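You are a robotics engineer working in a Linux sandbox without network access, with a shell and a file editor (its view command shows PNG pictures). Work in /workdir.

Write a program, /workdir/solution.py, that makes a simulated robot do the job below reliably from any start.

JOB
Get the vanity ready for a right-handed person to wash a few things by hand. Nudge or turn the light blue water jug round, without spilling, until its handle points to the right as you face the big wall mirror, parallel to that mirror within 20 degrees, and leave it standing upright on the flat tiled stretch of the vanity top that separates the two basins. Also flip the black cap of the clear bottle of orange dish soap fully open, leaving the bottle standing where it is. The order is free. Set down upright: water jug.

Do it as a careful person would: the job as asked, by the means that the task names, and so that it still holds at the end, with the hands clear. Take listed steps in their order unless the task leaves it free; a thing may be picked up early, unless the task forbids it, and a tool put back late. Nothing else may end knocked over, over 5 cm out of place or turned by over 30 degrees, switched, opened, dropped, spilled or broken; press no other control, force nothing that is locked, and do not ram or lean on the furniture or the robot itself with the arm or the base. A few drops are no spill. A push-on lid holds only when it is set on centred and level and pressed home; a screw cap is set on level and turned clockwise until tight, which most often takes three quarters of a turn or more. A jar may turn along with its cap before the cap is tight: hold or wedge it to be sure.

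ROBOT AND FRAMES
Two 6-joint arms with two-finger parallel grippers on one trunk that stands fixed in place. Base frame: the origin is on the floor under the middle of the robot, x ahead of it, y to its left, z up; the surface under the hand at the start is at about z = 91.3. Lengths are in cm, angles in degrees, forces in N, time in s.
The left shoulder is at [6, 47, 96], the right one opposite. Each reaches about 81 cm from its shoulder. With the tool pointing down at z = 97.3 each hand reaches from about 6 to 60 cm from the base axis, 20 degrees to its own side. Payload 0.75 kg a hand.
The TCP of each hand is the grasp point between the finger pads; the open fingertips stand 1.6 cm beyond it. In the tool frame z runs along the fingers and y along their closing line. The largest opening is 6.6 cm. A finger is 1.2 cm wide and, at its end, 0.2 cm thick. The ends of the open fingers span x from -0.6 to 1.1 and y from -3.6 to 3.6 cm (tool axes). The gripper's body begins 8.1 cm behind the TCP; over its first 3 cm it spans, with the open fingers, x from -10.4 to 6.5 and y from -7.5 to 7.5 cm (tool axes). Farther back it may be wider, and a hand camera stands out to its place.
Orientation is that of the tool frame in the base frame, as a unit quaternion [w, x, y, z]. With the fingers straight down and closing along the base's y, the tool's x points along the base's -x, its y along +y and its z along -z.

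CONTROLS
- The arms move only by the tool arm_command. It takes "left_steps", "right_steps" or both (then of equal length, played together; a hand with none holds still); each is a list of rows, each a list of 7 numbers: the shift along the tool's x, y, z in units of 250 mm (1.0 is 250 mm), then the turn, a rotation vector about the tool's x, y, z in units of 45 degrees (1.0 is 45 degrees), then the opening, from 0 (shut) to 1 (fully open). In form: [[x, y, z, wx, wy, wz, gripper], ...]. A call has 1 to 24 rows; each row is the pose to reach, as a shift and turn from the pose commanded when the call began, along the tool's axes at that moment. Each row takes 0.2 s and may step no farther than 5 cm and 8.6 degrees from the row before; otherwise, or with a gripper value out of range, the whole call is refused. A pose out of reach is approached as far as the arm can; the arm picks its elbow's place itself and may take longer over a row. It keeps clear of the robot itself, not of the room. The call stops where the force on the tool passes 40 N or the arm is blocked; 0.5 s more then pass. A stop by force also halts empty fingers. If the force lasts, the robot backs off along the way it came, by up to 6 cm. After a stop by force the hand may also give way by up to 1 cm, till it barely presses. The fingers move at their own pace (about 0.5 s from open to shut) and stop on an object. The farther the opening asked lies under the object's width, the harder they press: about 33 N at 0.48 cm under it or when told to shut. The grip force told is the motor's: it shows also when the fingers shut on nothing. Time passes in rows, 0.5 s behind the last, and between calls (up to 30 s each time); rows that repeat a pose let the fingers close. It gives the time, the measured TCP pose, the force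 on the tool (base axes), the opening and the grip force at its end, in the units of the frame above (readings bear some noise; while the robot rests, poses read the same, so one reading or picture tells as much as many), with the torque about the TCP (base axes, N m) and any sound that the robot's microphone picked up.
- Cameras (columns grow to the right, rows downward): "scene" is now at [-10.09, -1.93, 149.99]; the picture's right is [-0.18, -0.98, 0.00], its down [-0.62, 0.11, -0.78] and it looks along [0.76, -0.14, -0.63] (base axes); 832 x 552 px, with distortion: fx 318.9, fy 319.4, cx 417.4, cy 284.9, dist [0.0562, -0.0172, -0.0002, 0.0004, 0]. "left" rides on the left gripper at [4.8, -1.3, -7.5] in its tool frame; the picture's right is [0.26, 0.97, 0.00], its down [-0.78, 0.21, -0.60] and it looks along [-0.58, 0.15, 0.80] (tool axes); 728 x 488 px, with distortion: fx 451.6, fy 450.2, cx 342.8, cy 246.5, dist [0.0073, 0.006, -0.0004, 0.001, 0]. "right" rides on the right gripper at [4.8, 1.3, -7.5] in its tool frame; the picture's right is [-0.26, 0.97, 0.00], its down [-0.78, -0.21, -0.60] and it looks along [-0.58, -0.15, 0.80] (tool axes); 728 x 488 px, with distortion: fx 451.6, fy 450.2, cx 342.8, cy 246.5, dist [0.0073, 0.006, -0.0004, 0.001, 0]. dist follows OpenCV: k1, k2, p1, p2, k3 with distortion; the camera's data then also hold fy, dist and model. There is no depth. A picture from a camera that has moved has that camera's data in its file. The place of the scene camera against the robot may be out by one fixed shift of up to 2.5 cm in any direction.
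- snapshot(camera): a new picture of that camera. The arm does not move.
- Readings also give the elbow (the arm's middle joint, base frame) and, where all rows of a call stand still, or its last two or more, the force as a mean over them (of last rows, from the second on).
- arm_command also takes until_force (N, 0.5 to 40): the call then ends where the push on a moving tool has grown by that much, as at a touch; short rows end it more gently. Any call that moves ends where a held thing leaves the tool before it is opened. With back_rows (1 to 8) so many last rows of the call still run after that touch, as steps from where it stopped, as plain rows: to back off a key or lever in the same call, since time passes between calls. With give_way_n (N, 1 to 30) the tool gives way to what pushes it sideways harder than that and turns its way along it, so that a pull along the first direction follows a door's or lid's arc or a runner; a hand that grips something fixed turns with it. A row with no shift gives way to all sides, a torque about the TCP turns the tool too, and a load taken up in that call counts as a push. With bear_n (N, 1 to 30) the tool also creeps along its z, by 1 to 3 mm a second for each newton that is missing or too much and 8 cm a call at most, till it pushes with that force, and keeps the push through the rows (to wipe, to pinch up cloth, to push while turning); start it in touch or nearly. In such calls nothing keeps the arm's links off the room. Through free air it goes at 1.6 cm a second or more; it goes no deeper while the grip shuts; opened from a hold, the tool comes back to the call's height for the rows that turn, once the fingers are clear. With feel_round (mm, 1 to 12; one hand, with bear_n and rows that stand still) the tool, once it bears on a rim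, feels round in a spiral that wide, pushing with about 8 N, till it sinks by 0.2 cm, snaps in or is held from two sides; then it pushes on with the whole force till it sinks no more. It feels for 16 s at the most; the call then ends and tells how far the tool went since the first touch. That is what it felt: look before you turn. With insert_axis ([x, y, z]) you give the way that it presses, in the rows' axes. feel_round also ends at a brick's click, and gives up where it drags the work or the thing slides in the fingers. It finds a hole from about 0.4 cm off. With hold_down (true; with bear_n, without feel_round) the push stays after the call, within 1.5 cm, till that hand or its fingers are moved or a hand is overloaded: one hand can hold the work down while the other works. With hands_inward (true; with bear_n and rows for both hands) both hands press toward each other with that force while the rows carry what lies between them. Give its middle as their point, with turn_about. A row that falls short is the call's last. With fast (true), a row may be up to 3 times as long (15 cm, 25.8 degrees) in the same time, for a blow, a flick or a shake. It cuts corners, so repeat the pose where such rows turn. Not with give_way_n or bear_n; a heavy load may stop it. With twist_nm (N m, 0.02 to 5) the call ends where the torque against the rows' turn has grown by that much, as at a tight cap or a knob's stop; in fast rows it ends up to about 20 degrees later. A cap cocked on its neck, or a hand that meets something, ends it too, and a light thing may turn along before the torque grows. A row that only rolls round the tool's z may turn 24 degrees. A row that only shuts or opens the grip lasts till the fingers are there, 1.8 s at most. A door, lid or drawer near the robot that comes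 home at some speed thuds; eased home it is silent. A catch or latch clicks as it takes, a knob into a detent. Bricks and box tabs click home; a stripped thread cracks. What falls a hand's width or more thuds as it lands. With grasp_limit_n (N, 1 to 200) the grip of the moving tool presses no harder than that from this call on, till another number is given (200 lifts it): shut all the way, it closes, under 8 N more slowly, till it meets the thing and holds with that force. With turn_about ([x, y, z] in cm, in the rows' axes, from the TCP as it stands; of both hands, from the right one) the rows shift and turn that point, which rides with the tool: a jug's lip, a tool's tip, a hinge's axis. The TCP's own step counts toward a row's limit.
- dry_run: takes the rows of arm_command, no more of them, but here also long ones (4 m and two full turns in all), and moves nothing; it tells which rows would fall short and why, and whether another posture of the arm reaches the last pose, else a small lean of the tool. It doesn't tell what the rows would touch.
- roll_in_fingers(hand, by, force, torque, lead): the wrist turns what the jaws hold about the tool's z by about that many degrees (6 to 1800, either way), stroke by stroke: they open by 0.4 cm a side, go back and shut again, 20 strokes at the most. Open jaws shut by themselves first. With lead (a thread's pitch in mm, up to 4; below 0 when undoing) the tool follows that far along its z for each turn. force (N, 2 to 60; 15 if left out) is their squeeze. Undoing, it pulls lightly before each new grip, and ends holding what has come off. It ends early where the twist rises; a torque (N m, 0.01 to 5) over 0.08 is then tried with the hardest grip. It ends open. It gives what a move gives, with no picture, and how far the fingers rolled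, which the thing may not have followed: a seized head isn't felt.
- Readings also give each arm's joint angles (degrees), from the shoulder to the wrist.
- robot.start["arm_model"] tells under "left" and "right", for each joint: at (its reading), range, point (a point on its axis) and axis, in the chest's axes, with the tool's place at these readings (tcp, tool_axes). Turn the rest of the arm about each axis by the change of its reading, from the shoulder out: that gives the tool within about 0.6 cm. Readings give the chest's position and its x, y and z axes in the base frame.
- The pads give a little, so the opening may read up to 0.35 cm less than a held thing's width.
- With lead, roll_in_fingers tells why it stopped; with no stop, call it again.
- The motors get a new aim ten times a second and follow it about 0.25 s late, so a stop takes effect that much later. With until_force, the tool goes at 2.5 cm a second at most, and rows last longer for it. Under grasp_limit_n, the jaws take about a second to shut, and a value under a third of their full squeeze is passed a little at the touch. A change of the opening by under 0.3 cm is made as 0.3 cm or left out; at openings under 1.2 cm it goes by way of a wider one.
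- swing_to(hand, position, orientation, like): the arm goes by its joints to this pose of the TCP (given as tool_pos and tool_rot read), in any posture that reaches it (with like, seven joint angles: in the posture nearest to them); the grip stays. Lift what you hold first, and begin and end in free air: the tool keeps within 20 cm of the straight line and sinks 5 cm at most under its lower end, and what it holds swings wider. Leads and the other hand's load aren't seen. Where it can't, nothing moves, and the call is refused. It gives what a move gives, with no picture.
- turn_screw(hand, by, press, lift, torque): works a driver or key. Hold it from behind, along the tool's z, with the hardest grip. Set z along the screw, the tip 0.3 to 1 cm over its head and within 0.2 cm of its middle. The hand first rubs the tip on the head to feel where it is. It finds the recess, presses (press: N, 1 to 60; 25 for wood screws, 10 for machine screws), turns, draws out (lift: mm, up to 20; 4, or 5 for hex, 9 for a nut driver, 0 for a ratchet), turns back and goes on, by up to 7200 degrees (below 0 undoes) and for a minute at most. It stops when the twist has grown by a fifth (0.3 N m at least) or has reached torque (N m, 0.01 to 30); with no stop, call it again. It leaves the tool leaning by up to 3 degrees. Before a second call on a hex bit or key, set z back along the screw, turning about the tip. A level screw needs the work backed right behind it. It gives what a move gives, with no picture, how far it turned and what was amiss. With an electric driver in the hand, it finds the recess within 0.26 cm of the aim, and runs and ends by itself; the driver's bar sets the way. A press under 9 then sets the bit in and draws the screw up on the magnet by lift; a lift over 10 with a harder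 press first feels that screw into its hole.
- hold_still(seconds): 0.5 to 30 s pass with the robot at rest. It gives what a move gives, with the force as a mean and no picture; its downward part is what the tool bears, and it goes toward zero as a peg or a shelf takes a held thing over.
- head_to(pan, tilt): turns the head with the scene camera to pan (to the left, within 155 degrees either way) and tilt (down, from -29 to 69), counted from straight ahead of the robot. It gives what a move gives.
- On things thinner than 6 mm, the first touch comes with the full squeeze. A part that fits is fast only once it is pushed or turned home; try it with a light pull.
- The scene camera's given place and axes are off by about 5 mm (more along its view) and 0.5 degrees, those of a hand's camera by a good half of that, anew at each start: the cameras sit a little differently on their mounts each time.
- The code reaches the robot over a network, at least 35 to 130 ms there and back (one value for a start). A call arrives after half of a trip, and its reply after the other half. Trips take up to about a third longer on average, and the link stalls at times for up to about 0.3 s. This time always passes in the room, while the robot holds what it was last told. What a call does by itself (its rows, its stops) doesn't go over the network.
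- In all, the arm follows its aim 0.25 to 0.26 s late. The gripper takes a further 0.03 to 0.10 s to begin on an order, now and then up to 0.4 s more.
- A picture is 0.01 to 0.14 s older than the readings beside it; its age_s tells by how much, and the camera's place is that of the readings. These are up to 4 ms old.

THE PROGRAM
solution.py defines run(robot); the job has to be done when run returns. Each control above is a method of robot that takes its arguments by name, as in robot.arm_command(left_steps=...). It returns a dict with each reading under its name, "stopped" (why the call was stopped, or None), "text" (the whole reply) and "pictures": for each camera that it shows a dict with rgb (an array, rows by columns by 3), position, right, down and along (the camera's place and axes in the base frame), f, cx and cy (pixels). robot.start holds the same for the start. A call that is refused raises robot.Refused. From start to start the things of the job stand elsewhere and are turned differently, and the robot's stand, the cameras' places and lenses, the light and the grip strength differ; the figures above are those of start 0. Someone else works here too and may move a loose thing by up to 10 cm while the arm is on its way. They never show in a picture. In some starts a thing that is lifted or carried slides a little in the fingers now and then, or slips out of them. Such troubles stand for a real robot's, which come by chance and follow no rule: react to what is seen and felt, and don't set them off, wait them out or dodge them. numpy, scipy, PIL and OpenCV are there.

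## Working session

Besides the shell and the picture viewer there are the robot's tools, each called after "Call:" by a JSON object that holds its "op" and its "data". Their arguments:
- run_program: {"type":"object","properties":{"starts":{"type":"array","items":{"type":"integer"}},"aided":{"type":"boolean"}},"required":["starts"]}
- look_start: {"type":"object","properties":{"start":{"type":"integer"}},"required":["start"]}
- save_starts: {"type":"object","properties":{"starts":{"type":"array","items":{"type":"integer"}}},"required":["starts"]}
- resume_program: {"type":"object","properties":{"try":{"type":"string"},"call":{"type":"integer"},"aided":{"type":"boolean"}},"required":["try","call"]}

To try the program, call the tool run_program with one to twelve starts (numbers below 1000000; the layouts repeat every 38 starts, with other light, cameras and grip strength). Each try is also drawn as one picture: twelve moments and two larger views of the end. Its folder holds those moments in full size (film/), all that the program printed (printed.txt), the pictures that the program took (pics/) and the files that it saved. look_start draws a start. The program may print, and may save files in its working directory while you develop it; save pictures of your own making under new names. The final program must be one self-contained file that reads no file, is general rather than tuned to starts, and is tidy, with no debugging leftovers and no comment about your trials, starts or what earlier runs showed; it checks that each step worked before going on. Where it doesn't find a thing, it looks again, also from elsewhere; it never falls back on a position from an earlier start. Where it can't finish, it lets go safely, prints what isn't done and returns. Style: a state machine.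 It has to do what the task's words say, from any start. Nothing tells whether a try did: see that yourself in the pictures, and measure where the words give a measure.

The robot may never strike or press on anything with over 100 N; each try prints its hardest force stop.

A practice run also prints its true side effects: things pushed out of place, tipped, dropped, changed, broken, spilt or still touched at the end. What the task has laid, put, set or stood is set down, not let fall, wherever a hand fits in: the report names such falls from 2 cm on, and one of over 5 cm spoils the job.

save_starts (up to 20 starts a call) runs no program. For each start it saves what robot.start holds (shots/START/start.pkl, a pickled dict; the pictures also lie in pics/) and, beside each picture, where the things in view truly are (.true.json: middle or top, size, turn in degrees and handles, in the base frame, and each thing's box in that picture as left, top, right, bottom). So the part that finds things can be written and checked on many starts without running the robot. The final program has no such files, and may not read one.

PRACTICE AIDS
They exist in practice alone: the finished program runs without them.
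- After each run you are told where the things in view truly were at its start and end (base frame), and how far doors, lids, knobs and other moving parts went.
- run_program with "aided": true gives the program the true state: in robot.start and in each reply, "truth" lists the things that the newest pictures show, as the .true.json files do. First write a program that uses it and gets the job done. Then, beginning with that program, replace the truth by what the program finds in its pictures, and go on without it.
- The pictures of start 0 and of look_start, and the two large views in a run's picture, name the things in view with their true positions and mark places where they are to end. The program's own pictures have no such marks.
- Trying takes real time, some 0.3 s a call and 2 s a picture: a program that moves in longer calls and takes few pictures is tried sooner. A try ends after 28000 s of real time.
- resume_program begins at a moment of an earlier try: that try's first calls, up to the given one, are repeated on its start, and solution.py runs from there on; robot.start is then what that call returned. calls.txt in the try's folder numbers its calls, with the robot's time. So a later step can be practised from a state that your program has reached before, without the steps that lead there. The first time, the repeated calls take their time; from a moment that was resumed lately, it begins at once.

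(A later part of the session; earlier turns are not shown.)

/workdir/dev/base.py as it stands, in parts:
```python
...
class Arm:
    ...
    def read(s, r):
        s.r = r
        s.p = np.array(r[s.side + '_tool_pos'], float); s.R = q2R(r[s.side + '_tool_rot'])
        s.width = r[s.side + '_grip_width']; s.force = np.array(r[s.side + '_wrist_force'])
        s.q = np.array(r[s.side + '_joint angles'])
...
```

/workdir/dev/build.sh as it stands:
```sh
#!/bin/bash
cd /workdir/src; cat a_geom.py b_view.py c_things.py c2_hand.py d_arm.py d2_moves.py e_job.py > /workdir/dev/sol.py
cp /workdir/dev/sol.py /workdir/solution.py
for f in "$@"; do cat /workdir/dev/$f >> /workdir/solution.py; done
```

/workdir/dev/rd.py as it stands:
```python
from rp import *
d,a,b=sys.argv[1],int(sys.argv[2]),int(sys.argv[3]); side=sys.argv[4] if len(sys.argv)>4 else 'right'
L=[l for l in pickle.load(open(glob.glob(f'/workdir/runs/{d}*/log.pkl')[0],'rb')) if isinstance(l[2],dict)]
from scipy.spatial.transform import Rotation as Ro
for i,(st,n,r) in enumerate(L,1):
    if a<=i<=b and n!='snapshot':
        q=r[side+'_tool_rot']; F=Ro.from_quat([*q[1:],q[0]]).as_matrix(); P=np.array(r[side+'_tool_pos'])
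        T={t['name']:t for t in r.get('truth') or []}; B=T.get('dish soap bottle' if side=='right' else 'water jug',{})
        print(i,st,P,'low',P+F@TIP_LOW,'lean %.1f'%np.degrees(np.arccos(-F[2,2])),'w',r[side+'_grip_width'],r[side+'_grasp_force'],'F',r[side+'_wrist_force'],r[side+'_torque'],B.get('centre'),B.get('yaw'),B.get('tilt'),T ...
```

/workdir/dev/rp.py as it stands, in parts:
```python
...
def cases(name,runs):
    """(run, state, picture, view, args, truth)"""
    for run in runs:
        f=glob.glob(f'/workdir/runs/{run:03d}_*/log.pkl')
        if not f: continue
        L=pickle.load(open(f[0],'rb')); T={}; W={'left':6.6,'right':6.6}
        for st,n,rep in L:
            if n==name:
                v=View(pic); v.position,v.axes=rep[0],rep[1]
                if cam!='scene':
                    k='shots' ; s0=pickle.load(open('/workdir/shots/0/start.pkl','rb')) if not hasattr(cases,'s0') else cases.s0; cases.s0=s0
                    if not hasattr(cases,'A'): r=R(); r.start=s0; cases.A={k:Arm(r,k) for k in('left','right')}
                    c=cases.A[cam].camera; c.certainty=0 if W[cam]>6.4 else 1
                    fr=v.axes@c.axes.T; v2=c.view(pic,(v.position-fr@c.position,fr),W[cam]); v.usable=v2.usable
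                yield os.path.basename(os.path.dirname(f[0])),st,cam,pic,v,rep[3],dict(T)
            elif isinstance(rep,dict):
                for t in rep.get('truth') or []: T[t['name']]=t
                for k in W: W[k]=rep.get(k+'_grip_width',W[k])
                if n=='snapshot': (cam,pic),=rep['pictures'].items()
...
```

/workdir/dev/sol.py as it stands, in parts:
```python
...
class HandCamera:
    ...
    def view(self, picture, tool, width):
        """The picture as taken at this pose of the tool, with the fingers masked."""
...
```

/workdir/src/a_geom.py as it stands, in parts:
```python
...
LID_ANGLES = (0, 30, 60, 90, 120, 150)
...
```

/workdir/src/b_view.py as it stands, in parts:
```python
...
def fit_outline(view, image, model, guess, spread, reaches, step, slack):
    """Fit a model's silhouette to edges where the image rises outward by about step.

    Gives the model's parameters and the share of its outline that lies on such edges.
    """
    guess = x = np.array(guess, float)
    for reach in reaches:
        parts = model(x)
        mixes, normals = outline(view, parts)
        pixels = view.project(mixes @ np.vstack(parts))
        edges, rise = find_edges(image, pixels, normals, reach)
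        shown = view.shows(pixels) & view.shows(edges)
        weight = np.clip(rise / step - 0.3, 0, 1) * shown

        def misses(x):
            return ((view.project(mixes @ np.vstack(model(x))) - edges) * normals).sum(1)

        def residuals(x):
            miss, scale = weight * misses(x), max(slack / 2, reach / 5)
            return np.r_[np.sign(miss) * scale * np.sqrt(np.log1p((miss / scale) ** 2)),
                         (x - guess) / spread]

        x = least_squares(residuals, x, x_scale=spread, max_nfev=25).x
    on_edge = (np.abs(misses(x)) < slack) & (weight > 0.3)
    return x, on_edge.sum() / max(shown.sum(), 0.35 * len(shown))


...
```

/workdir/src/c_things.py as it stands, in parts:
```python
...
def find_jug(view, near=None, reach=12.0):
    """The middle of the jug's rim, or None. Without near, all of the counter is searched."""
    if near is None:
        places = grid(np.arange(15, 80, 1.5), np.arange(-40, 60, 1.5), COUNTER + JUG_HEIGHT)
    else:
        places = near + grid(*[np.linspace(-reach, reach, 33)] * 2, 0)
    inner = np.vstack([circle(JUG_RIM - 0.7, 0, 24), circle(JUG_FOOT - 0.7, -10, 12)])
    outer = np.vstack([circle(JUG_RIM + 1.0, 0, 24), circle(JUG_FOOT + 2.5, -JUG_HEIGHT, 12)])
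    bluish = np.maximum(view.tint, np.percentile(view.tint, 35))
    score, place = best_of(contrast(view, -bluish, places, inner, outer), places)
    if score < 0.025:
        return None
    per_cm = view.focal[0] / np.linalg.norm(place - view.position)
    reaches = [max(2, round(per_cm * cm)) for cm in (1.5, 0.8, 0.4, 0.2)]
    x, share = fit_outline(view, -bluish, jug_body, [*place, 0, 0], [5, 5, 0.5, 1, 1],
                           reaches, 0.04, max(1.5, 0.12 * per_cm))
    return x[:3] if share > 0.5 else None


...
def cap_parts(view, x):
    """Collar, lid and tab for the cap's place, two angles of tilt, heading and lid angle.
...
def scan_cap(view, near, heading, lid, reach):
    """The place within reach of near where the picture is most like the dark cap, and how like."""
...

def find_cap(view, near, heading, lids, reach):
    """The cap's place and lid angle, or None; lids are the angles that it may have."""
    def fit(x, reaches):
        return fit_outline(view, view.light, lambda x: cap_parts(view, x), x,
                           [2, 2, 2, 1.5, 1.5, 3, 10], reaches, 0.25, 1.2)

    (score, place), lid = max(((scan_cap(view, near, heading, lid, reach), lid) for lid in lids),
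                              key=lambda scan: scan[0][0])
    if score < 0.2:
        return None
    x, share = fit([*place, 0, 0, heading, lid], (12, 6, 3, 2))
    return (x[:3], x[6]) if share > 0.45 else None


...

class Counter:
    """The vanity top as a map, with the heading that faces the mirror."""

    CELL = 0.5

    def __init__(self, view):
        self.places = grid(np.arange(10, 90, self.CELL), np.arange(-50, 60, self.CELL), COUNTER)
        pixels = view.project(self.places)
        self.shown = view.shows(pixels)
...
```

View /workdir/view/a.png

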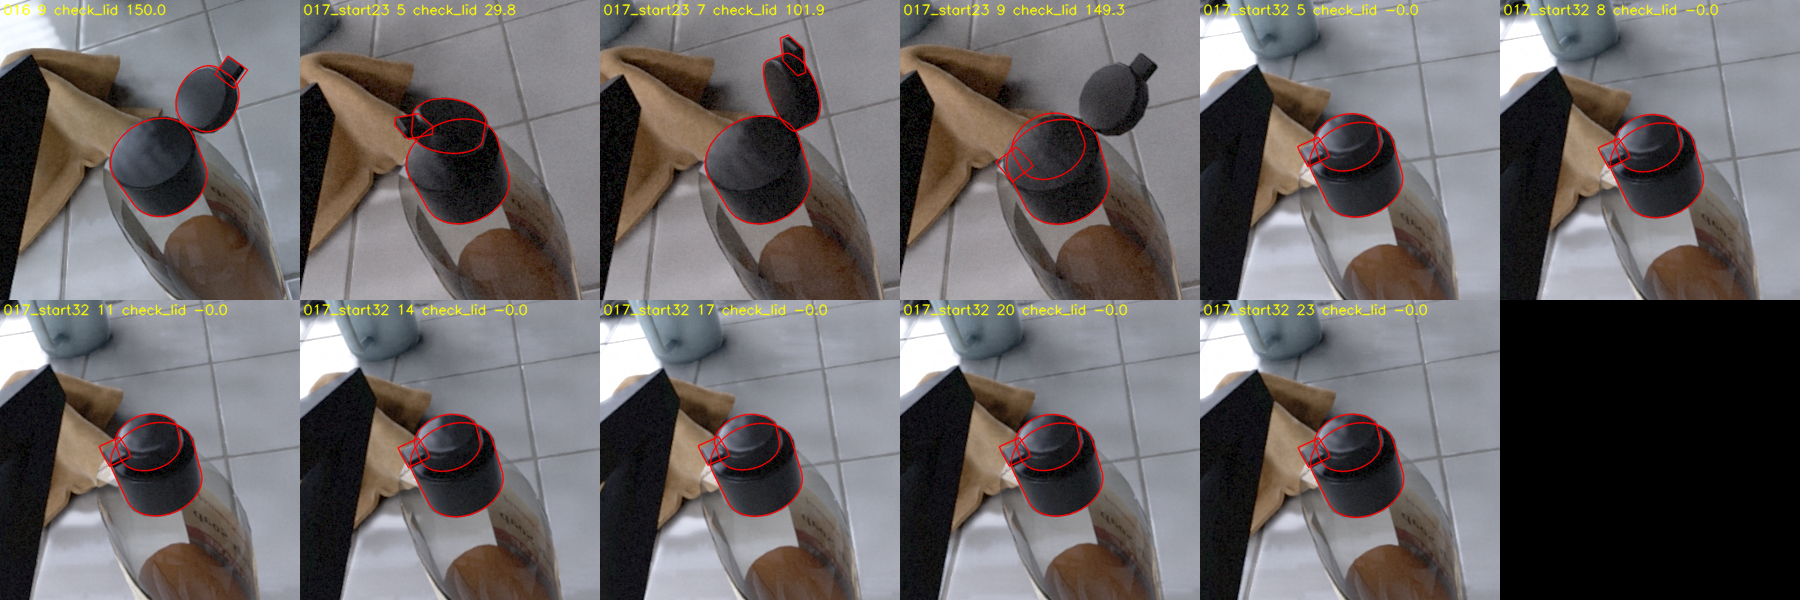

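```bash
cd /workdir/src; python3 - <<'E'
s=open('b_view.py').read()
s=s.replace("    Gives the model's parameters and the share of its outline that lies on such edges.","    Gives the model's parameters, the share of its outline on such edges, and that outline's length.")
s=s.replace("    return x, on_edge.sum() / max(shown.sum(), 0.35 * len(shown))","    length = max(shown.sum(), 0.35 * len(shown))\n    return x, on_edge.sum() / length, length")
open('b_view.py','w').write(s)
s=open('c_things.py').read()
s=s.replace('''    x, share = fit_outline(view, -bluish, jug_body, [*place, 0, 0], [5, 5, 0.5, 1, 1],
                           reaches,''','''    x, share, _ = fit_outline(view, -bluish, jug_body, [*place, 0, 0], [5, 5, 0.5, 1, 1],
                              reaches,''')
old=s[s.index('def find_cap('):s.index('class Counter:')]
new='''def find_cap(view, near, hinges, lids, reach):
    """The cap's place, hinge heading and lid angle, or None; hinges and lids are those to try."""
    fits = []
    for lid in lids:
        likeness, place = scan_cap(view, near, np.mean(hinges), lid, reach)
        fits += [fit_outline(view, view.light, lambda x: cap_parts(view, x), [*place, 0, 0, hinge, lid],
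                             [2, 2, 2, 1.5, 1.5, 5, 10], (12, 6, 3, 2), 0.25, 1.2)
                 for hinge in hinges if likeness > 0.2]
    fits = [fit for fit in fits if fit[1] > 0.5]
    if not fits:
        return None
    x = max(fits, key=lambda fit: (fit[1] - 0.35) * fit[2])[0]
    return x[:3], x[5], x[6]


'''
s=s.replace(old,new)
open('c_things.py','w').write(s)
E
cd ../dev; bash build.sh; cat > tv8.py <<'E'
from rp import *
_fit=sol.fit_outline; fits=[]
def fo(*a,**k):
    r=_fit(*a,**k); fits.append(r); return r
sol.fit_outline=fo
import rp
for run in eval(sys.argv[1]):
  for name,st,cam,pic,v,args,T in cases('find_cap',[run]):
    if st!='check_lid': continue
    near,heading,lids,reach=args; heading=np.mean(heading)
    true=T['dish soap bottle lid']['now']; th=T['dish soap bottle']['yaw']+90
    fits.clear(); t0=time.time(); seen=find_cap(v,near,(heading,),LID_ANGLES,reach)
    print(name,true,th,'->',seen and np.array(seen[1:]),[(round(f[0][6]),round((f[1]-.35)*f[2])) for f in fits],round(time.time()-t0,1))
    if true<1:
        fits.clear(); seen=find_cap(v,near,np.arange(-30,61,15.),(0,),reach)
        print('     ',np.array(seen[1:]),[(round(f[0][5]),round((f[1]-.35)*f[2])) for f in fits])
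E
sed -i "s|f=glob.glob(f'/workdir/runs/{run:03d}_\*/log.pkl')|f=glob.glob(f'/workdir/runs/{run}*/log.pkl')|" rp.py; python3 tv8.py "['016','017_start23','017_start32']"; python3 rd.py 017_start23 52 56
```

```text
016_start0 150.0 26.0 -> [ 25.08 150.21] [(-4, 29), (0, 28), (60, 5), (116, 20), (130, 27), (150, 36)] 5.3
017_start23 29.8 24.0 -> [25.04 26.33] [(26, 55), (27, 53), (32, 44), (106, 22), (107, 24), (150, 16)] 5.2
017_start23 101.9 24.0 -> [17.99 98.35] [(-8, 39), (-5, 37), (47, 2), (98, 69), (99, 67), (158, 34)] 5.7
017_start23 149.3 24.0 -> [ 24.38 153.89] [(-6, 33), (0, 31), (42, 8), (107, 29), (113, 30), (154, 39)] 5.8
017_start32 -0.0 27.0 -> [25.91  3.69] [(4, 34), (32, 12), (49, 15), (89, 2), (122, 16), (137, 8)] 6.0
      [-41.24   2.71] [(-41, 43), (-17, 31), (1, 35), (19, 36), (33, 36), (46, 34), (58, 33)]
017_start32 -0.0 27.0 -> [27.85  3.28] [(3, 37), (25, 16), (49, 15), (83, 6), (122, 16), (134, 5)] 5.1
      [-38.91   2.52] [(-39, 36), (-15, 34), (1, 35), (17, 36), (32, 36), (46, 35), (60, 33)]
017_start32 -0.0 31.0 -> [27.2   3.57] [(4, 38), (28, 20), (30, 21), (89, 8), (112, 13), (131, 8)] 7.1
      [-34.74   5.1 ] [(-35, 40), (-14, 33), (1, 34), (15, 36), (32, 38), (43, 39), (60, 34)]
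017_start32 -0.0 29.0 -> [28.79  3.23] [(3, 36), (33, 15), (49, 17), (89, 5), (126, 18), (142, 9)] 7.4
      [-38.22   3.86] [(-38, 37), (-17, 31), (2, 35), (18, 37), (32, 36), (44, 33), (58, 36)]
017_start32 -0.0 27.0 -> [26.05  3.96] [(4, 37), (19, 26), (47, 17), (88, 10), (129, 17), (139, 19)] 6.8
      [31.74  4.  ] [(-40, 38), (-15, 34), (2, 35), (18, 35), (32, 39), (46, 38), (59, 34)]
017_start32 -0.0 28.0 -> [26.19  4.16] [(4, 35), (36, 17), (51, 17), (80, 7), (130, 14), (141, 10)] 6.0
      [17.79  4.29] [(-44, 36), (-15, 26), (2, 32), (18, 37), (32, 34), (46, 35), (59, 31)]
017_start32 -0.0 27.0 -> [26.56  3.29] [(3, 37), (9, 31), (51, 16), (90, 7), (129, 12), (136, 14)] 6.6
      [45.64  4.36] [(-33, 35), (-15, 33), (2, 35), (19, 38), (34, 37), (46, 38), (59, 34)]
52 push_lid [ 54.16 -24.46 112.83] low [ 55.   -23.89 111.57] lean 47.7 w 6.58 0.0 F [18.4, 7.2, 6.6] [-0.24, 0.36, 0.07] [58.0, -21.9, 100.8] -66.0 0 101.9
53 push_lid [ 54.08 -24.25 112.9 ] low [ 54.92 -23.67 111.64] lean 48.1 w 0.0 26.1 F [13.0, 5.6, 2.1] [0.11, 0.0, 0.0] [58.0, -21.9, 100.8] -66.0 0 101.9
54 push_lid [ 59.82 -20.99 113.25] low [ 60.67 -20.42 111.99] lean 48.0 w 0.0 25.7 F [-6.1, -2.5, 2.1] [-0.2, 0.08, 0.02] [58.0, -22.0, 100.8] -66.0 0 150.0
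55 push_lid [ 57.2  -22.44 116.51] low [ 58.05 -21.87 115.26] lean 48.1 w 0.0 25.4 F [18.2, 8.9, 7.1] [0.22, -0.34, 0.01] [58.0, -21.9, 100.8] -66.0 0 149.3
56 push_lid [ 57.07 -22.66 116.47] low [ 57.91 -22.1  115.2 ] lean 47.4 w 6.56 0.0 F [-0.8, -0.7, -6.9] [0.24, -0.3, -0.03] [58.0, -22.0, 100.8] -66.0 0 149.3
```

```bash
cd /workdir; ls; ls src dev; wc -l src/*; cat dev/build.sh; cat src/a_geom.py src/b_view.py
```

```text
dev
pics
runs
shots
solution.py
src
start0
view
dev:
arm2.py
base.py
build.sh
crops.py
e1.py
e2.py
e3.py
e4.py
e5.py
e6.py
e7.py
e8.py
fing_left_0.npy
fing_left_1.npy
fing_right_0.npy
fing_right_1.npy
j1.py
kin.py
mock.py
rd.py
rp.py
sheet.py
sol.py
t1.py
t10.py
t11.py
t12.py
t2.py
t3.py
t4.py
t5.py
t6.py
t7.py
t8.py
t9.py
tv1.py
tv2.py
tv3.py
tv4.py
tv5.py
tv6.py
tv7.py
tv8.py
vis.py
w.py
zoom.py

src:
a_geom.py
b_view.py
c2_hand.py
c_things.py
d2_moves.py
d_arm.py
e_job.py
  102 src/a_geom.py
  146 src/b_view.py
   63 src/c2_hand.py
  146 src/c_things.py
  100 src/d2_moves.py
  174 src/d_arm.py
  279 src/e_job.py
 1010 total
#!/bin/bash
cd /workdir/src; cat a_geom.py b_view.py c_things.py c2_hand.py d_arm.py d2_moves.py e_job.py > /workdir/dev/sol.py
cp /workdir/dev/sol.py /workdir/solution.py
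for f in "$@"; do cat /workdir/dev/$f >> /workdir/solution.py; done
"""Turn the water jug's handle to the right and flip the soap bottle's cap open.

The left hand takes the jug by its rim and turns it where it stands. The right
hand pinches the lid, levers it out of its catch against the cap's collar and
pushes it over with the fingertips. Every step is checked in pictures.

Lengths are in cm and angles in degrees; places are in the base frame.
"""
import enum
import itertools
import math

import cv2
import numpy as np
from scipy import ndimage as ndi
from scipy.optimize import least_squares

UP = np.array([0.0, 0.0, 1.0])
COUNTER = 91.3

# The gripper, in the tool frame.
OPENING = 6.6
TIP_LOW = np.array([-0.25, 0.0, 1.6])    # fingertip corner away from the camera
TIP_HIGH = np.array([0.8, 0.0, 1.6])     # fingertip corner on the camera's side
WRIST = np.array([0.0, 0.0, -20.0])

# The jug, from the middle of its rim, with the handle along x.
JUG_HEIGHT, JUG_RIM, JUG_FOOT = 14.1, 5.45, 4.7
JUG_HANDLE = [(5.0, -2.8), (8.9, -3.3), (8.9, -10.0), (4.8, -11.0)]

# The cap, from the middle of its collar's top, with the hinge along x.
CAP_HEIGHT = 19.0
HINGE = np.array([1.25, 0.0, 0.1])
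LID_AJAR, LID_OPEN = 22.0, 150.0
LID_ANGLES = (0, 30, 60, 90, 120, 150)

MAX_STRETCH = 59.3      # from the shoulder to the wrist
STRAIGHT_ELBOW = 24.0   # the least angle that the elbow is asked to take
PRESS = 1.5             # how far under the collar the hand aims, to hold the bottle down
SKEWS = (0, 4, 8, 12, 16, -4, -8, -12, -16, 20, -20)
MAX_TRIES = 8


class Trouble(Exception):
    """A step did not go as it should."""


# ---------------------------------------------------------------- geometry

def unit(v):
    return np.asarray(v, float) / np.linalg.norm(v)


def wrap(degrees):
    return (degrees + 180.0) % 360.0 - 180.0


def toward(heading):
    return np.array([math.cos(math.radians(heading)), math.sin(math.radians(heading)), 0.0])


def heading_of(v):
    return math.degrees(math.atan2(v[1], v[0]))


def rotation(vector):
    """The matrix of a rotation vector in degrees."""
    return cv2.Rodrigues(np.radians(np.asarray(vector, float)))[0]


def rotation_vector(matrix):
    return np.degrees(cv2.Rodrigues(matrix)[0].ravel())


def orthonormal(columns):
    u, _, v = np.linalg.svd(np.array(columns, float).T)
    return u @ v


def tool_frame(heading, lean, roll=0.0):
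    """Fingers down, leaned toward the heading, then rolled about their own axis."""
    return (rotation(heading * UP) @ rotation([0, -lean, 0])
            @ np.diag([-1.0, 1.0, -1.0]) @ rotation(roll * UP))


def between(start, end, step, turn):
    """Poses from behind start up to end, at most step and turn apart."""
    shift, spin = end[0] - start[0], rotation_vector(start[1].T @ end[1])
    n = max(1, math.ceil(np.linalg.norm(shift) / step), math.ceil(np.linalg.norm(spin) / turn))
    return [(start[0] + shift * k / n, start[1] @ rotation(spin * k / n)) for k in range(1, n + 1)]


def circle(radius, z, n=40):
    a = np.arange(n) * 2 * np.pi / n
    return np.c_[radius * np.cos(a), radius * np.sin(a), np.full(n, float(z))]


def grid(xs, ys, z):
    x, y = np.meshgrid(xs, ys, indexing='ij')
    return np.stack([x, y, np.full(x.shape, float(z))], -1)


# ---------------------------------------------------------------- pictures

class View:
    """A picture with its camera, as brightness and as blue-green tint."""

    def __init__(self, picture):
        self.position = np.array(picture['position'], float)
        self.axes = orthonormal([picture['right'], picture['down'], picture['along']])
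        self.focal = np.array([picture['f'], picture.get('fy', picture['f'])])
        self.centre = np.array([picture['cx'], picture['cy']])
        self.dist = np.array(picture.get('dist', [0] * 5), float)
        rgb = picture['rgb'].astype('float32')
        self.light = ndi.gaussian_filter(np.log(rgb.mean(2) + 15), 0.8)
        self.tint = np.log(cv2.GaussianBlur(rgb, (0, 0), 1.2) + 20) @ np.float32([-1, 1.3, -0.3])
        self.usable = np.ones(self.light.shape, 'uint8')

    def project(self, points):
        local = (np.asarray(points, float) - self.position) @ self.axes
        depth = np.maximum(local[..., 2], 0.1)
        x, y = local[..., 0] / depth, local[..., 1] / depth
        k1, k2, p1, p2, k3 = self.dist
        r2 = np.minimum(x * x + y * y, 3.0)
        k = 1 + r2 * (k1 + r2 * (k2 + r2 * k3))
        bent = [x * k + 2 * p1 * x * y + p2 * (r2 + 2 * x * x),
                y * k + 2 * p2 * x * y + p1 * (r2 + 2 * y * y)]
        return np.stack(bent, -1) * self.focal + self.centre

    def ray(self, pixel):
        flat = (np.asarray(pixel, float) - self.centre) / self.focal
        x, y = cv2.undistortPoints(flat.reshape(1, 1, 2), np.eye(3), self.dist).ravel()
        return self.axes @ [x, y, 1.0]

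    def shows(self, pixels):
        return ndi.map_coordinates(self.usable, [pixels[..., 1], pixels[..., 0]], order=0) > 0

    def mask(self, parts, margin=0):
        """The pixels that these convex bodies cover."""
        return filled([self.project(part) for part in parts], self.light.shape, margin)


def filled(pixel_sets, shape, margin=0):
    mask = np.zeros(shape, 'uint8')
    for pixels in pixel_sets:
        cv2.fillConvexPoly(mask, cv2.convexHull(pixels.round().astype('int32')), 1)
    return cv2.dilate(mask, disc(margin))


def disc(radius):
    return cv2.getStructuringElement(cv2.MORPH_ELLIPSE, (2 * radius + 1, 2 * radius + 1))


def sample(image, pixels):
    return ndi.map_coordinates(image, [pixels[..., 1], pixels[..., 0]], order=1, mode='nearest')


def contrast(view, image, places, inner, outer):
    """For each place, how much higher the image is at the outer points than at the inner."""
    means, seen = [], True
    for offsets in (outer, inner):
        pixels = view.project(places[..., None, :] + offsets)
        shown = view.shows(pixels)
        means.append((sample(image, pixels) * shown).sum(-1) / np.maximum(shown.sum(-1), 1))
        seen = seen & (shown.mean(-1) > 0.25)
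    return (means[0] - means[1]) * seen


def best_of(score, places):
    index = np.unravel_index(score.argmax(), score.shape)
    return score[index], places[index]


def find_edges(image, pixels, normals, reach):
    """The steepest rise along each normal within reach: where it is and how high."""
    offsets = np.arange(-reach - 1, reach + 1.01, 0.25)
    values = sample(image, pixels[:, None] + offsets[:, None] * normals[:, None])
    rise, offsets = values[:, 8:] - values[:, :-8], offsets[4:-4]
    best = (rise * np.exp(-0.5 * (offsets / (1.5 * reach)) ** 2)).argmax(1)
    return pixels + offsets[best, None] * normals, rise[np.arange(len(pixels)), best]


def outline(view, parts):
    """Points on the joint silhouette of convex bodies, as mixes of their corners, and normals."""
    corners = [view.project(part) for part in parts]
    hulls = [cv2.convexHull(c.astype('float32'), returnPoints=False).ravel() for c in corners]
    shapes = [c[h].astype('float32') for c, h in zip(corners, hulls)]
    firsts = np.cumsum([0] + [len(part) for part in parts])
    mixes, normals = [], []
    for k, (pixels, hull) in enumerate(zip(corners, hulls)):
        others = shapes[:k] + shapes[k + 1:]
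        for i, j in zip(hull, np.roll(hull, -1)):
            side = pixels[j] - pixels[i]
            normal = np.array([side[1], -side[0]]) / max(np.linalg.norm(side), 1e-9)
            n = int(np.clip(np.linalg.norm(side) / 3, 1, 30))
            for t in (np.arange(n) + 0.5) / n:
                point = tuple(float(v) for v in pixels[i] + t * side)
                if all(cv2.pointPolygonTest(other, point, True) < -2 for other in others):
                    mix = np.zeros(firsts[-1])
                    mix[firsts[k] + i], mix[firsts[k] + j] = 1 - t, t
                    mixes.append(mix)
                    normals.append(normal * np.sign(normal @ (pixels[i] - pixels.mean(0))))
    return np.array(mixes), np.array(normals)


def fit_outline(view, image, model, guess, spread, reaches, step, slack):
    """Fit a model's silhouette to edges where the image rises outward by about step.

    Gives the model's parameters, the share of its outline on such edges, and that outline's length.
    """
    guess = x = np.array(guess, float)
    for reach in reaches:
        parts = model(x)
        mixes, normals = outline(view, parts)
        pixels = view.project(mixes @ np.vstack(parts))
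        edges, rise = find_edges(image, pixels, normals, reach)
        shown = view.shows(pixels) & view.shows(edges)
        weight = np.clip(rise / step - 0.3, 0, 1) * shown

        def misses(x):
            return ((view.project(mixes @ np.vstack(model(x))) - edges) * normals).sum(1)

        def residuals(x):
            miss, scale = weight * misses(x), max(slack / 2, reach / 5)
            return np.r_[np.sign(miss) * scale * np.sqrt(np.log1p((miss / scale) ** 2)),
                         (x - guess) / spread]

        x = least_squares(residuals, x, x_scale=spread, max_nfev=25).x
    on_edge = (np.abs(misses(x)) < slack) & (weight > 0.3)
    length = max(shown.sum(), 0.35 * len(shown))
    return x, on_edge.sum() / length, length


def bearing(view, image, body, centre, points):
    """How plainly (up to 1) a part sticks out of a round body, and in which heading."""
    headings = np.arange(-180.0, 180.0, 2.0)
    pixels = view.project(np.array([points @ rotation(h * UP).T for h in headings]) + centre)
    covered = view.mask(body, 1)
    shown = view.shows(pixels) & (sample(covered.astype('float32'), pixels) < 0.5)
    if not shown.any() or not covered.any():
        return 0.0, 0.0
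    values = sample(image, pixels)
    inside, outside = np.median(image[covered > 0]), np.median(values[shown])
    likeness = np.clip(2 * (values - outside) / (inside - outside + 1e-9) - 1, -1, 1)
    score = ndi.gaussian_filter1d((likeness * shown).mean(1), 1.0, mode='wrap')
    return score.max(), headings[score.argmax()]
```

```bash
cd /workdir; cat src/c_things.py src/c2_hand.py
```

```text
# ---------------------------------------------------------------- the things in pictures

def jug_body(x):
    """The jug's body for its rim's middle and two angles of tilt."""
    body = np.vstack([circle(JUG_RIM, 0), circle(JUG_FOOT, -JUG_HEIGHT)])
    return [body @ rotation([x[3], x[4], 0]).T + x[:3]]


def find_jug(view, near=None, reach=12.0):
    """The middle of the jug's rim, or None. Without near, all of the counter is searched."""
    if near is None:
        places = grid(np.arange(15, 80, 1.5), np.arange(-40, 60, 1.5), COUNTER + JUG_HEIGHT)
    else:
        places = near + grid(*[np.linspace(-reach, reach, 33)] * 2, 0)
    inner = np.vstack([circle(JUG_RIM - 0.7, 0, 24), circle(JUG_FOOT - 0.7, -10, 12)])
    outer = np.vstack([circle(JUG_RIM + 1.0, 0, 24), circle(JUG_FOOT + 2.5, -JUG_HEIGHT, 12)])
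    bluish = np.maximum(view.tint, np.percentile(view.tint, 35))
    score, place = best_of(contrast(view, -bluish, places, inner, outer), places)
    if score < 0.025:
        return None
    per_cm = view.focal[0] / np.linalg.norm(place - view.position)
    reaches = [max(2, round(per_cm * cm)) for cm in (1.5, 0.8, 0.4, 0.2)]
    x, share, _ = fit_outline(view, -bluish, jug_body, [*place, 0, 0], [5, 5, 0.5, 1, 1],
                              reaches, 0.04, max(1.5, 0.12 * per_cm))
    return x[:3] if share > 0.5 else None


def find_handle(*sights):
    """The handle's heading from the (view, rim) that shows it best, or None."""
    bar = np.vstack([np.linspace(a, b, 8) for a, b in zip(JUG_HANDLE, JUG_HANDLE[1:])])
    points = np.array([[r, side, z] for r, z in bar for side in (-0.4, 0, 0.4)])
    plain, heading = max(bearing(view, view.tint, jug_body([*rim, 0, 0]), rim, points)
                         for view, rim in sights)
    return heading if plain > 0.12 else None


def find_bottle(view):
    """The place of the cap of the upright bottle with orange soap, or None."""
    def upright(sideways, heights):
        return [across * s + UP * (h - CAP_HEIGHT) for s in sideways for h in heights]

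    places = grid(np.arange(20, 85, 0.5), np.arange(-75, 25, 0.5), COUNTER + CAP_HEIGHT)
    across = toward(-100)
    orange = contrast(view, view.tint, places, upright((-1.5, 0, 1.5), (1, 2.5, 4, 6, 8, 10)),
                      upright((-6, 6), (1, 4, 8)) + upright((-2, 0, 2), (-5, -3.5, 15)))
    black = contrast(view, view.light, places, upright((-0.7, 0, 0.7), (18, 18.7, 19.4)),
                     upright((-3, 3), (17.5, 18.5, 19.5)) + upright((-1, 1), (15, 22)))
    score, place = best_of(np.clip(orange, 0, 0.4) * np.clip(black, 0, 1.2), places)
    return place if score > 0.04 else None


def cap_parts(view, x):
    """Collar, lid and tab for the cap's place, two angles of tilt, heading and lid angle.

    Seen steeply, the collar's glossy side is bright, and only its top counts.
    """
    steep = unit(view.position - x[:3])[2] > 0.8
    collar = np.vstack([circle(1.45, -0.1 if steep else -1.76), circle(1.45, -0.07), circle(1.38, 0)])
    lid = np.vstack([circle(1.05, 0.05), circle(1.05, 0.64), circle(0.9, 0.79)])
    tab = np.array(list(itertools.product((-1.53, -0.8), (-0.41, 0.41), (0.44, 0.68))))
    swing = rotation([0, x[6], 0])
    frame = rotation([x[3], x[4], 0]) @ rotation(x[5] * UP)
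    parts = [collar] + [(part - HINGE) @ swing.T + HINGE for part in (lid, tab)]
    return [part @ frame.T + x[:3] for part in parts]


def scan_cap(view, near, heading, lid, reach):
    """The place within reach of near where the picture is most like the dark cap, and how like."""
    light = np.where(view.usable, view.light, np.median(view.light[view.usable > 0]) - 0.3)
    light = light.astype('float32')
    rows, columns = np.indices(light.shape)
    distance = np.linalg.norm(near - view.position)
    middle = view.project(near)
    far = np.hypot(columns - middle[0], rows - middle[1]) > view.focal[0] * reach / distance
    best = (-1.0, near)
    for shift in np.linspace(-1, 1, 7) * min(reach, 0.3 * distance):
        place = near + shift * unit(near - view.position)
        parts = cap_parts(view, [*place, 0, 0, heading, lid])
        shapes = [view.project(part) - middle for part in parts]
        half = int(min(max(np.abs(shape).max() for shape in shapes), 250) * 1.2) + 6
        body = filled([shape + half for shape in shapes], (2 * half + 1, 2 * half + 1))
        band = disc(max(2, round(0.25 * view.focal[0] / (distance + shift))))
        around, border = cv2.dilate(body, band) - body, body - cv2.erode(body, band)
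        kernel = around / around.sum() - (border / border.sum() + body / body.sum()) / 2
        score = cv2.filter2D(light, -1, kernel.astype('float32'), borderType=cv2.BORDER_REPLICATE)
        score[far] = -1.0
        row, column = np.unravel_index(score.argmax(), score.shape)
        if score[row, column] > best[0]:
            depth = (place - view.position) @ view.axes[:, 2]
            best = (score[row, column], view.position + depth * view.ray((column, row)))
    return best


def find_cap(view, near, hinges, lids, reach):
    """The cap's place, hinge heading and lid angle, or None; hinges and lids are those to try."""
    fits = []
    for lid in lids:
        likeness, place = scan_cap(view, near, np.mean(hinges), lid, reach)
        fits += [fit_outline(view, view.light, lambda x: cap_parts(view, x), [*place, 0, 0, hinge, lid],
                             [2, 2, 2, 1.5, 1.5, 5, 10], (12, 6, 3, 2), 0.25, 1.2)
                 for hinge in hinges if likeness > 0.2]
    fits = [fit for fit in fits if fit[1] > 0.5]
    if not fits:
        return None
    x = max(fits, key=lambda fit: (fit[1] - 0.35) * fit[2])[0]
    return x[:3], x[5], x[6]


class Counter:
    """The vanity top as a map, with the heading that faces the mirror."""

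    CELL = 0.5

    def __init__(self, view):
        self.places = grid(np.arange(10, 90, self.CELL), np.arange(-50, 60, self.CELL), COUNTER)
        pixels = view.project(self.places)
        self.shown = view.shows(pixels)
        self.light, self.tint = sample(view.light, pixels), sample(view.tint, pixels)

    def facing(self):
        """The heading square to the long lines of the tiles, the front edge and the mirror."""
        slope = np.array(np.gradient(ndi.gaussian_filter(self.light, 1.0)))[:, self.shown]

        def sharpness(heading):
            ahead = toward(heading)
            line = (self.places[self.shown] @ ahead / self.CELL).round().astype(int)
            return (np.bincount(line - line.min(), ahead[:2] @ slope) ** 2).sum()

        return max(np.arange(-44.0, 45.0), key=sharpness)

    def room(self, view, rim):
        """Shifts of the jug, and for each its distance from what is not flat tile."""
        light, tint = ndi.median_filter(self.light, 5), ndi.median_filter(self.tint, 5)
        tint = tint - np.median(tint[self.shown])
        sight = rim - JUG_HEIGHT * UP - view.position
        shifts = self.places - view.position - sight * (COUNTER - view.position[2]) / sight[2]
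        body = view.mask(jug_body([*rim, 0, 0]), 2).astype('float32')
        jug = (sample(body, view.project(self.places)) > 0.5) | (tint > 0.05)
        shaded = ndi.binary_dilation(jug, disc(5)) | (np.linalg.norm(shifts, axis=-1) < 10)
        cloth = (tint < -0.05) | (light < np.median(light[self.shown]) - 0.7)
        uneven = ndi.gaussian_gradient_magnitude(light, 1.0) / self.CELL > 0.08
        patches = ndi.label(ndi.binary_opening((cloth & ~jug) | (uneven & ~shaded), disc(1)))[0]
        taken = (patches > 0) & (np.bincount(patches.ravel())[patches] * self.CELL ** 2 > 10)
        return shifts, ndi.distance_transform_edt(~taken & self.shown) * self.CELL


class HandCamera:
    """A hand's camera. Where it truly sits is told by where the fingertips show."""

    def __init__(self, picture, tool, width):
        view = View(picture)
        self.position = tool[1].T @ (view.position - tool[0])
        self.axes = tool[1].T @ view.axes
        self.certainty = 0.0
        self.view(picture, tool, width)

    def view(self, picture, tool, width):
        """The picture as taken at this pose of the tool, with the fingers masked."""
        view, (place, frame) = View(picture), tool
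        view.position, view.axes = place + frame @ self.position, frame @ self.axes
        if self.certainty < 0.9 and width > OPENING - 0.2:
            self.calibrate(view, place, frame, width)
            view.position = place + frame @ self.position
        fingers = [np.array([[x + dx * back, side * (width / 2 + y + dy * back), TIP_LOW[2] - back]
                             for back in (0, 6) for y, dy in ((0, 0.05), (0.2, 0.42))
                             for x, dx in ((TIP_LOW[0], -0.37), (TIP_HIGH[0], 0.22))])
                   for side in (-1, 1)]
        view.usable = 1 - view.mask([finger @ frame.T + place for finger in fingers], 6)
        return view

    def calibrate(self, view, place, frame, width):
        """Find the shift that lays the fingers' ends and lower edges on those in the picture."""
        points, normals = [], []
        for side in (-1, 1):
            low, high = (corner + [0, side * width / 2, 0] for corner in (TIP_LOW, TIP_HIGH))
            for along, span, outward in (([-0.368, 0.104 * side, -1], (0.2, 3), [-1, 0, 0]),
                                         (high - low, (0.15, 0.8), [0, 0, 1])):
                line = (low + np.outer(np.linspace(*span, 16), along)) @ frame.T + place
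                pixels, beside = view.project(line), view.project(line + 0.1 * frame @ outward)
                normal = unit((pixels[-1] - pixels[0])[::-1] * [1, -1])
                points.append(line)
                normals += [normal * np.sign(normal @ (beside[0] - pixels[0]))] * 16
        points, normals = np.vstack(points), np.array(normals)
        shifts = np.mgrid[-1:1.01:0.06, -1:1.01:0.06, -1:1.01:0.2].reshape(3, -1).T @ view.axes.T
        pixels = view.project(points - shifts[:, None])
        down, right = np.gradient(ndi.gaussian_filter(view.light, 2.0))
        rise = sample(right, pixels) * normals[:, 0] + sample(down, pixels) * normals[:, 1]
        shift = shifts[np.minimum(rise, 0.12).mean(1).argmax()]
        for reach in (5, 3, 2):
            edges, rise = find_edges(view.light, view.project(points - shift), normals, reach)

            def misses(shift):
                miss = ((view.project(points - shift) - edges) * normals).sum(1)
                return np.clip(rise / 0.3, 0, 1) * miss

            shift = least_squares(misses, shift, loss='soft_l1', f_scale=0.5).x
        certainty = ((np.abs(misses(shift)) < 1.2) & (rise > 0.1)).mean()
        if certainty > max(self.certainty, 0.6):
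            self.position, self.certainty = self.position + frame.T @ shift, certainty

    def pose_at(self, position, frame):
        """The tool pose that puts the camera here."""
        return position - frame @ self.position, frame

    def pose_facing(self, target, distance, frame):
        """The tool pose from which the camera looks straight at the target."""
        return self.pose_at(target - distance * frame @ self.axes[:, 2], frame)
```

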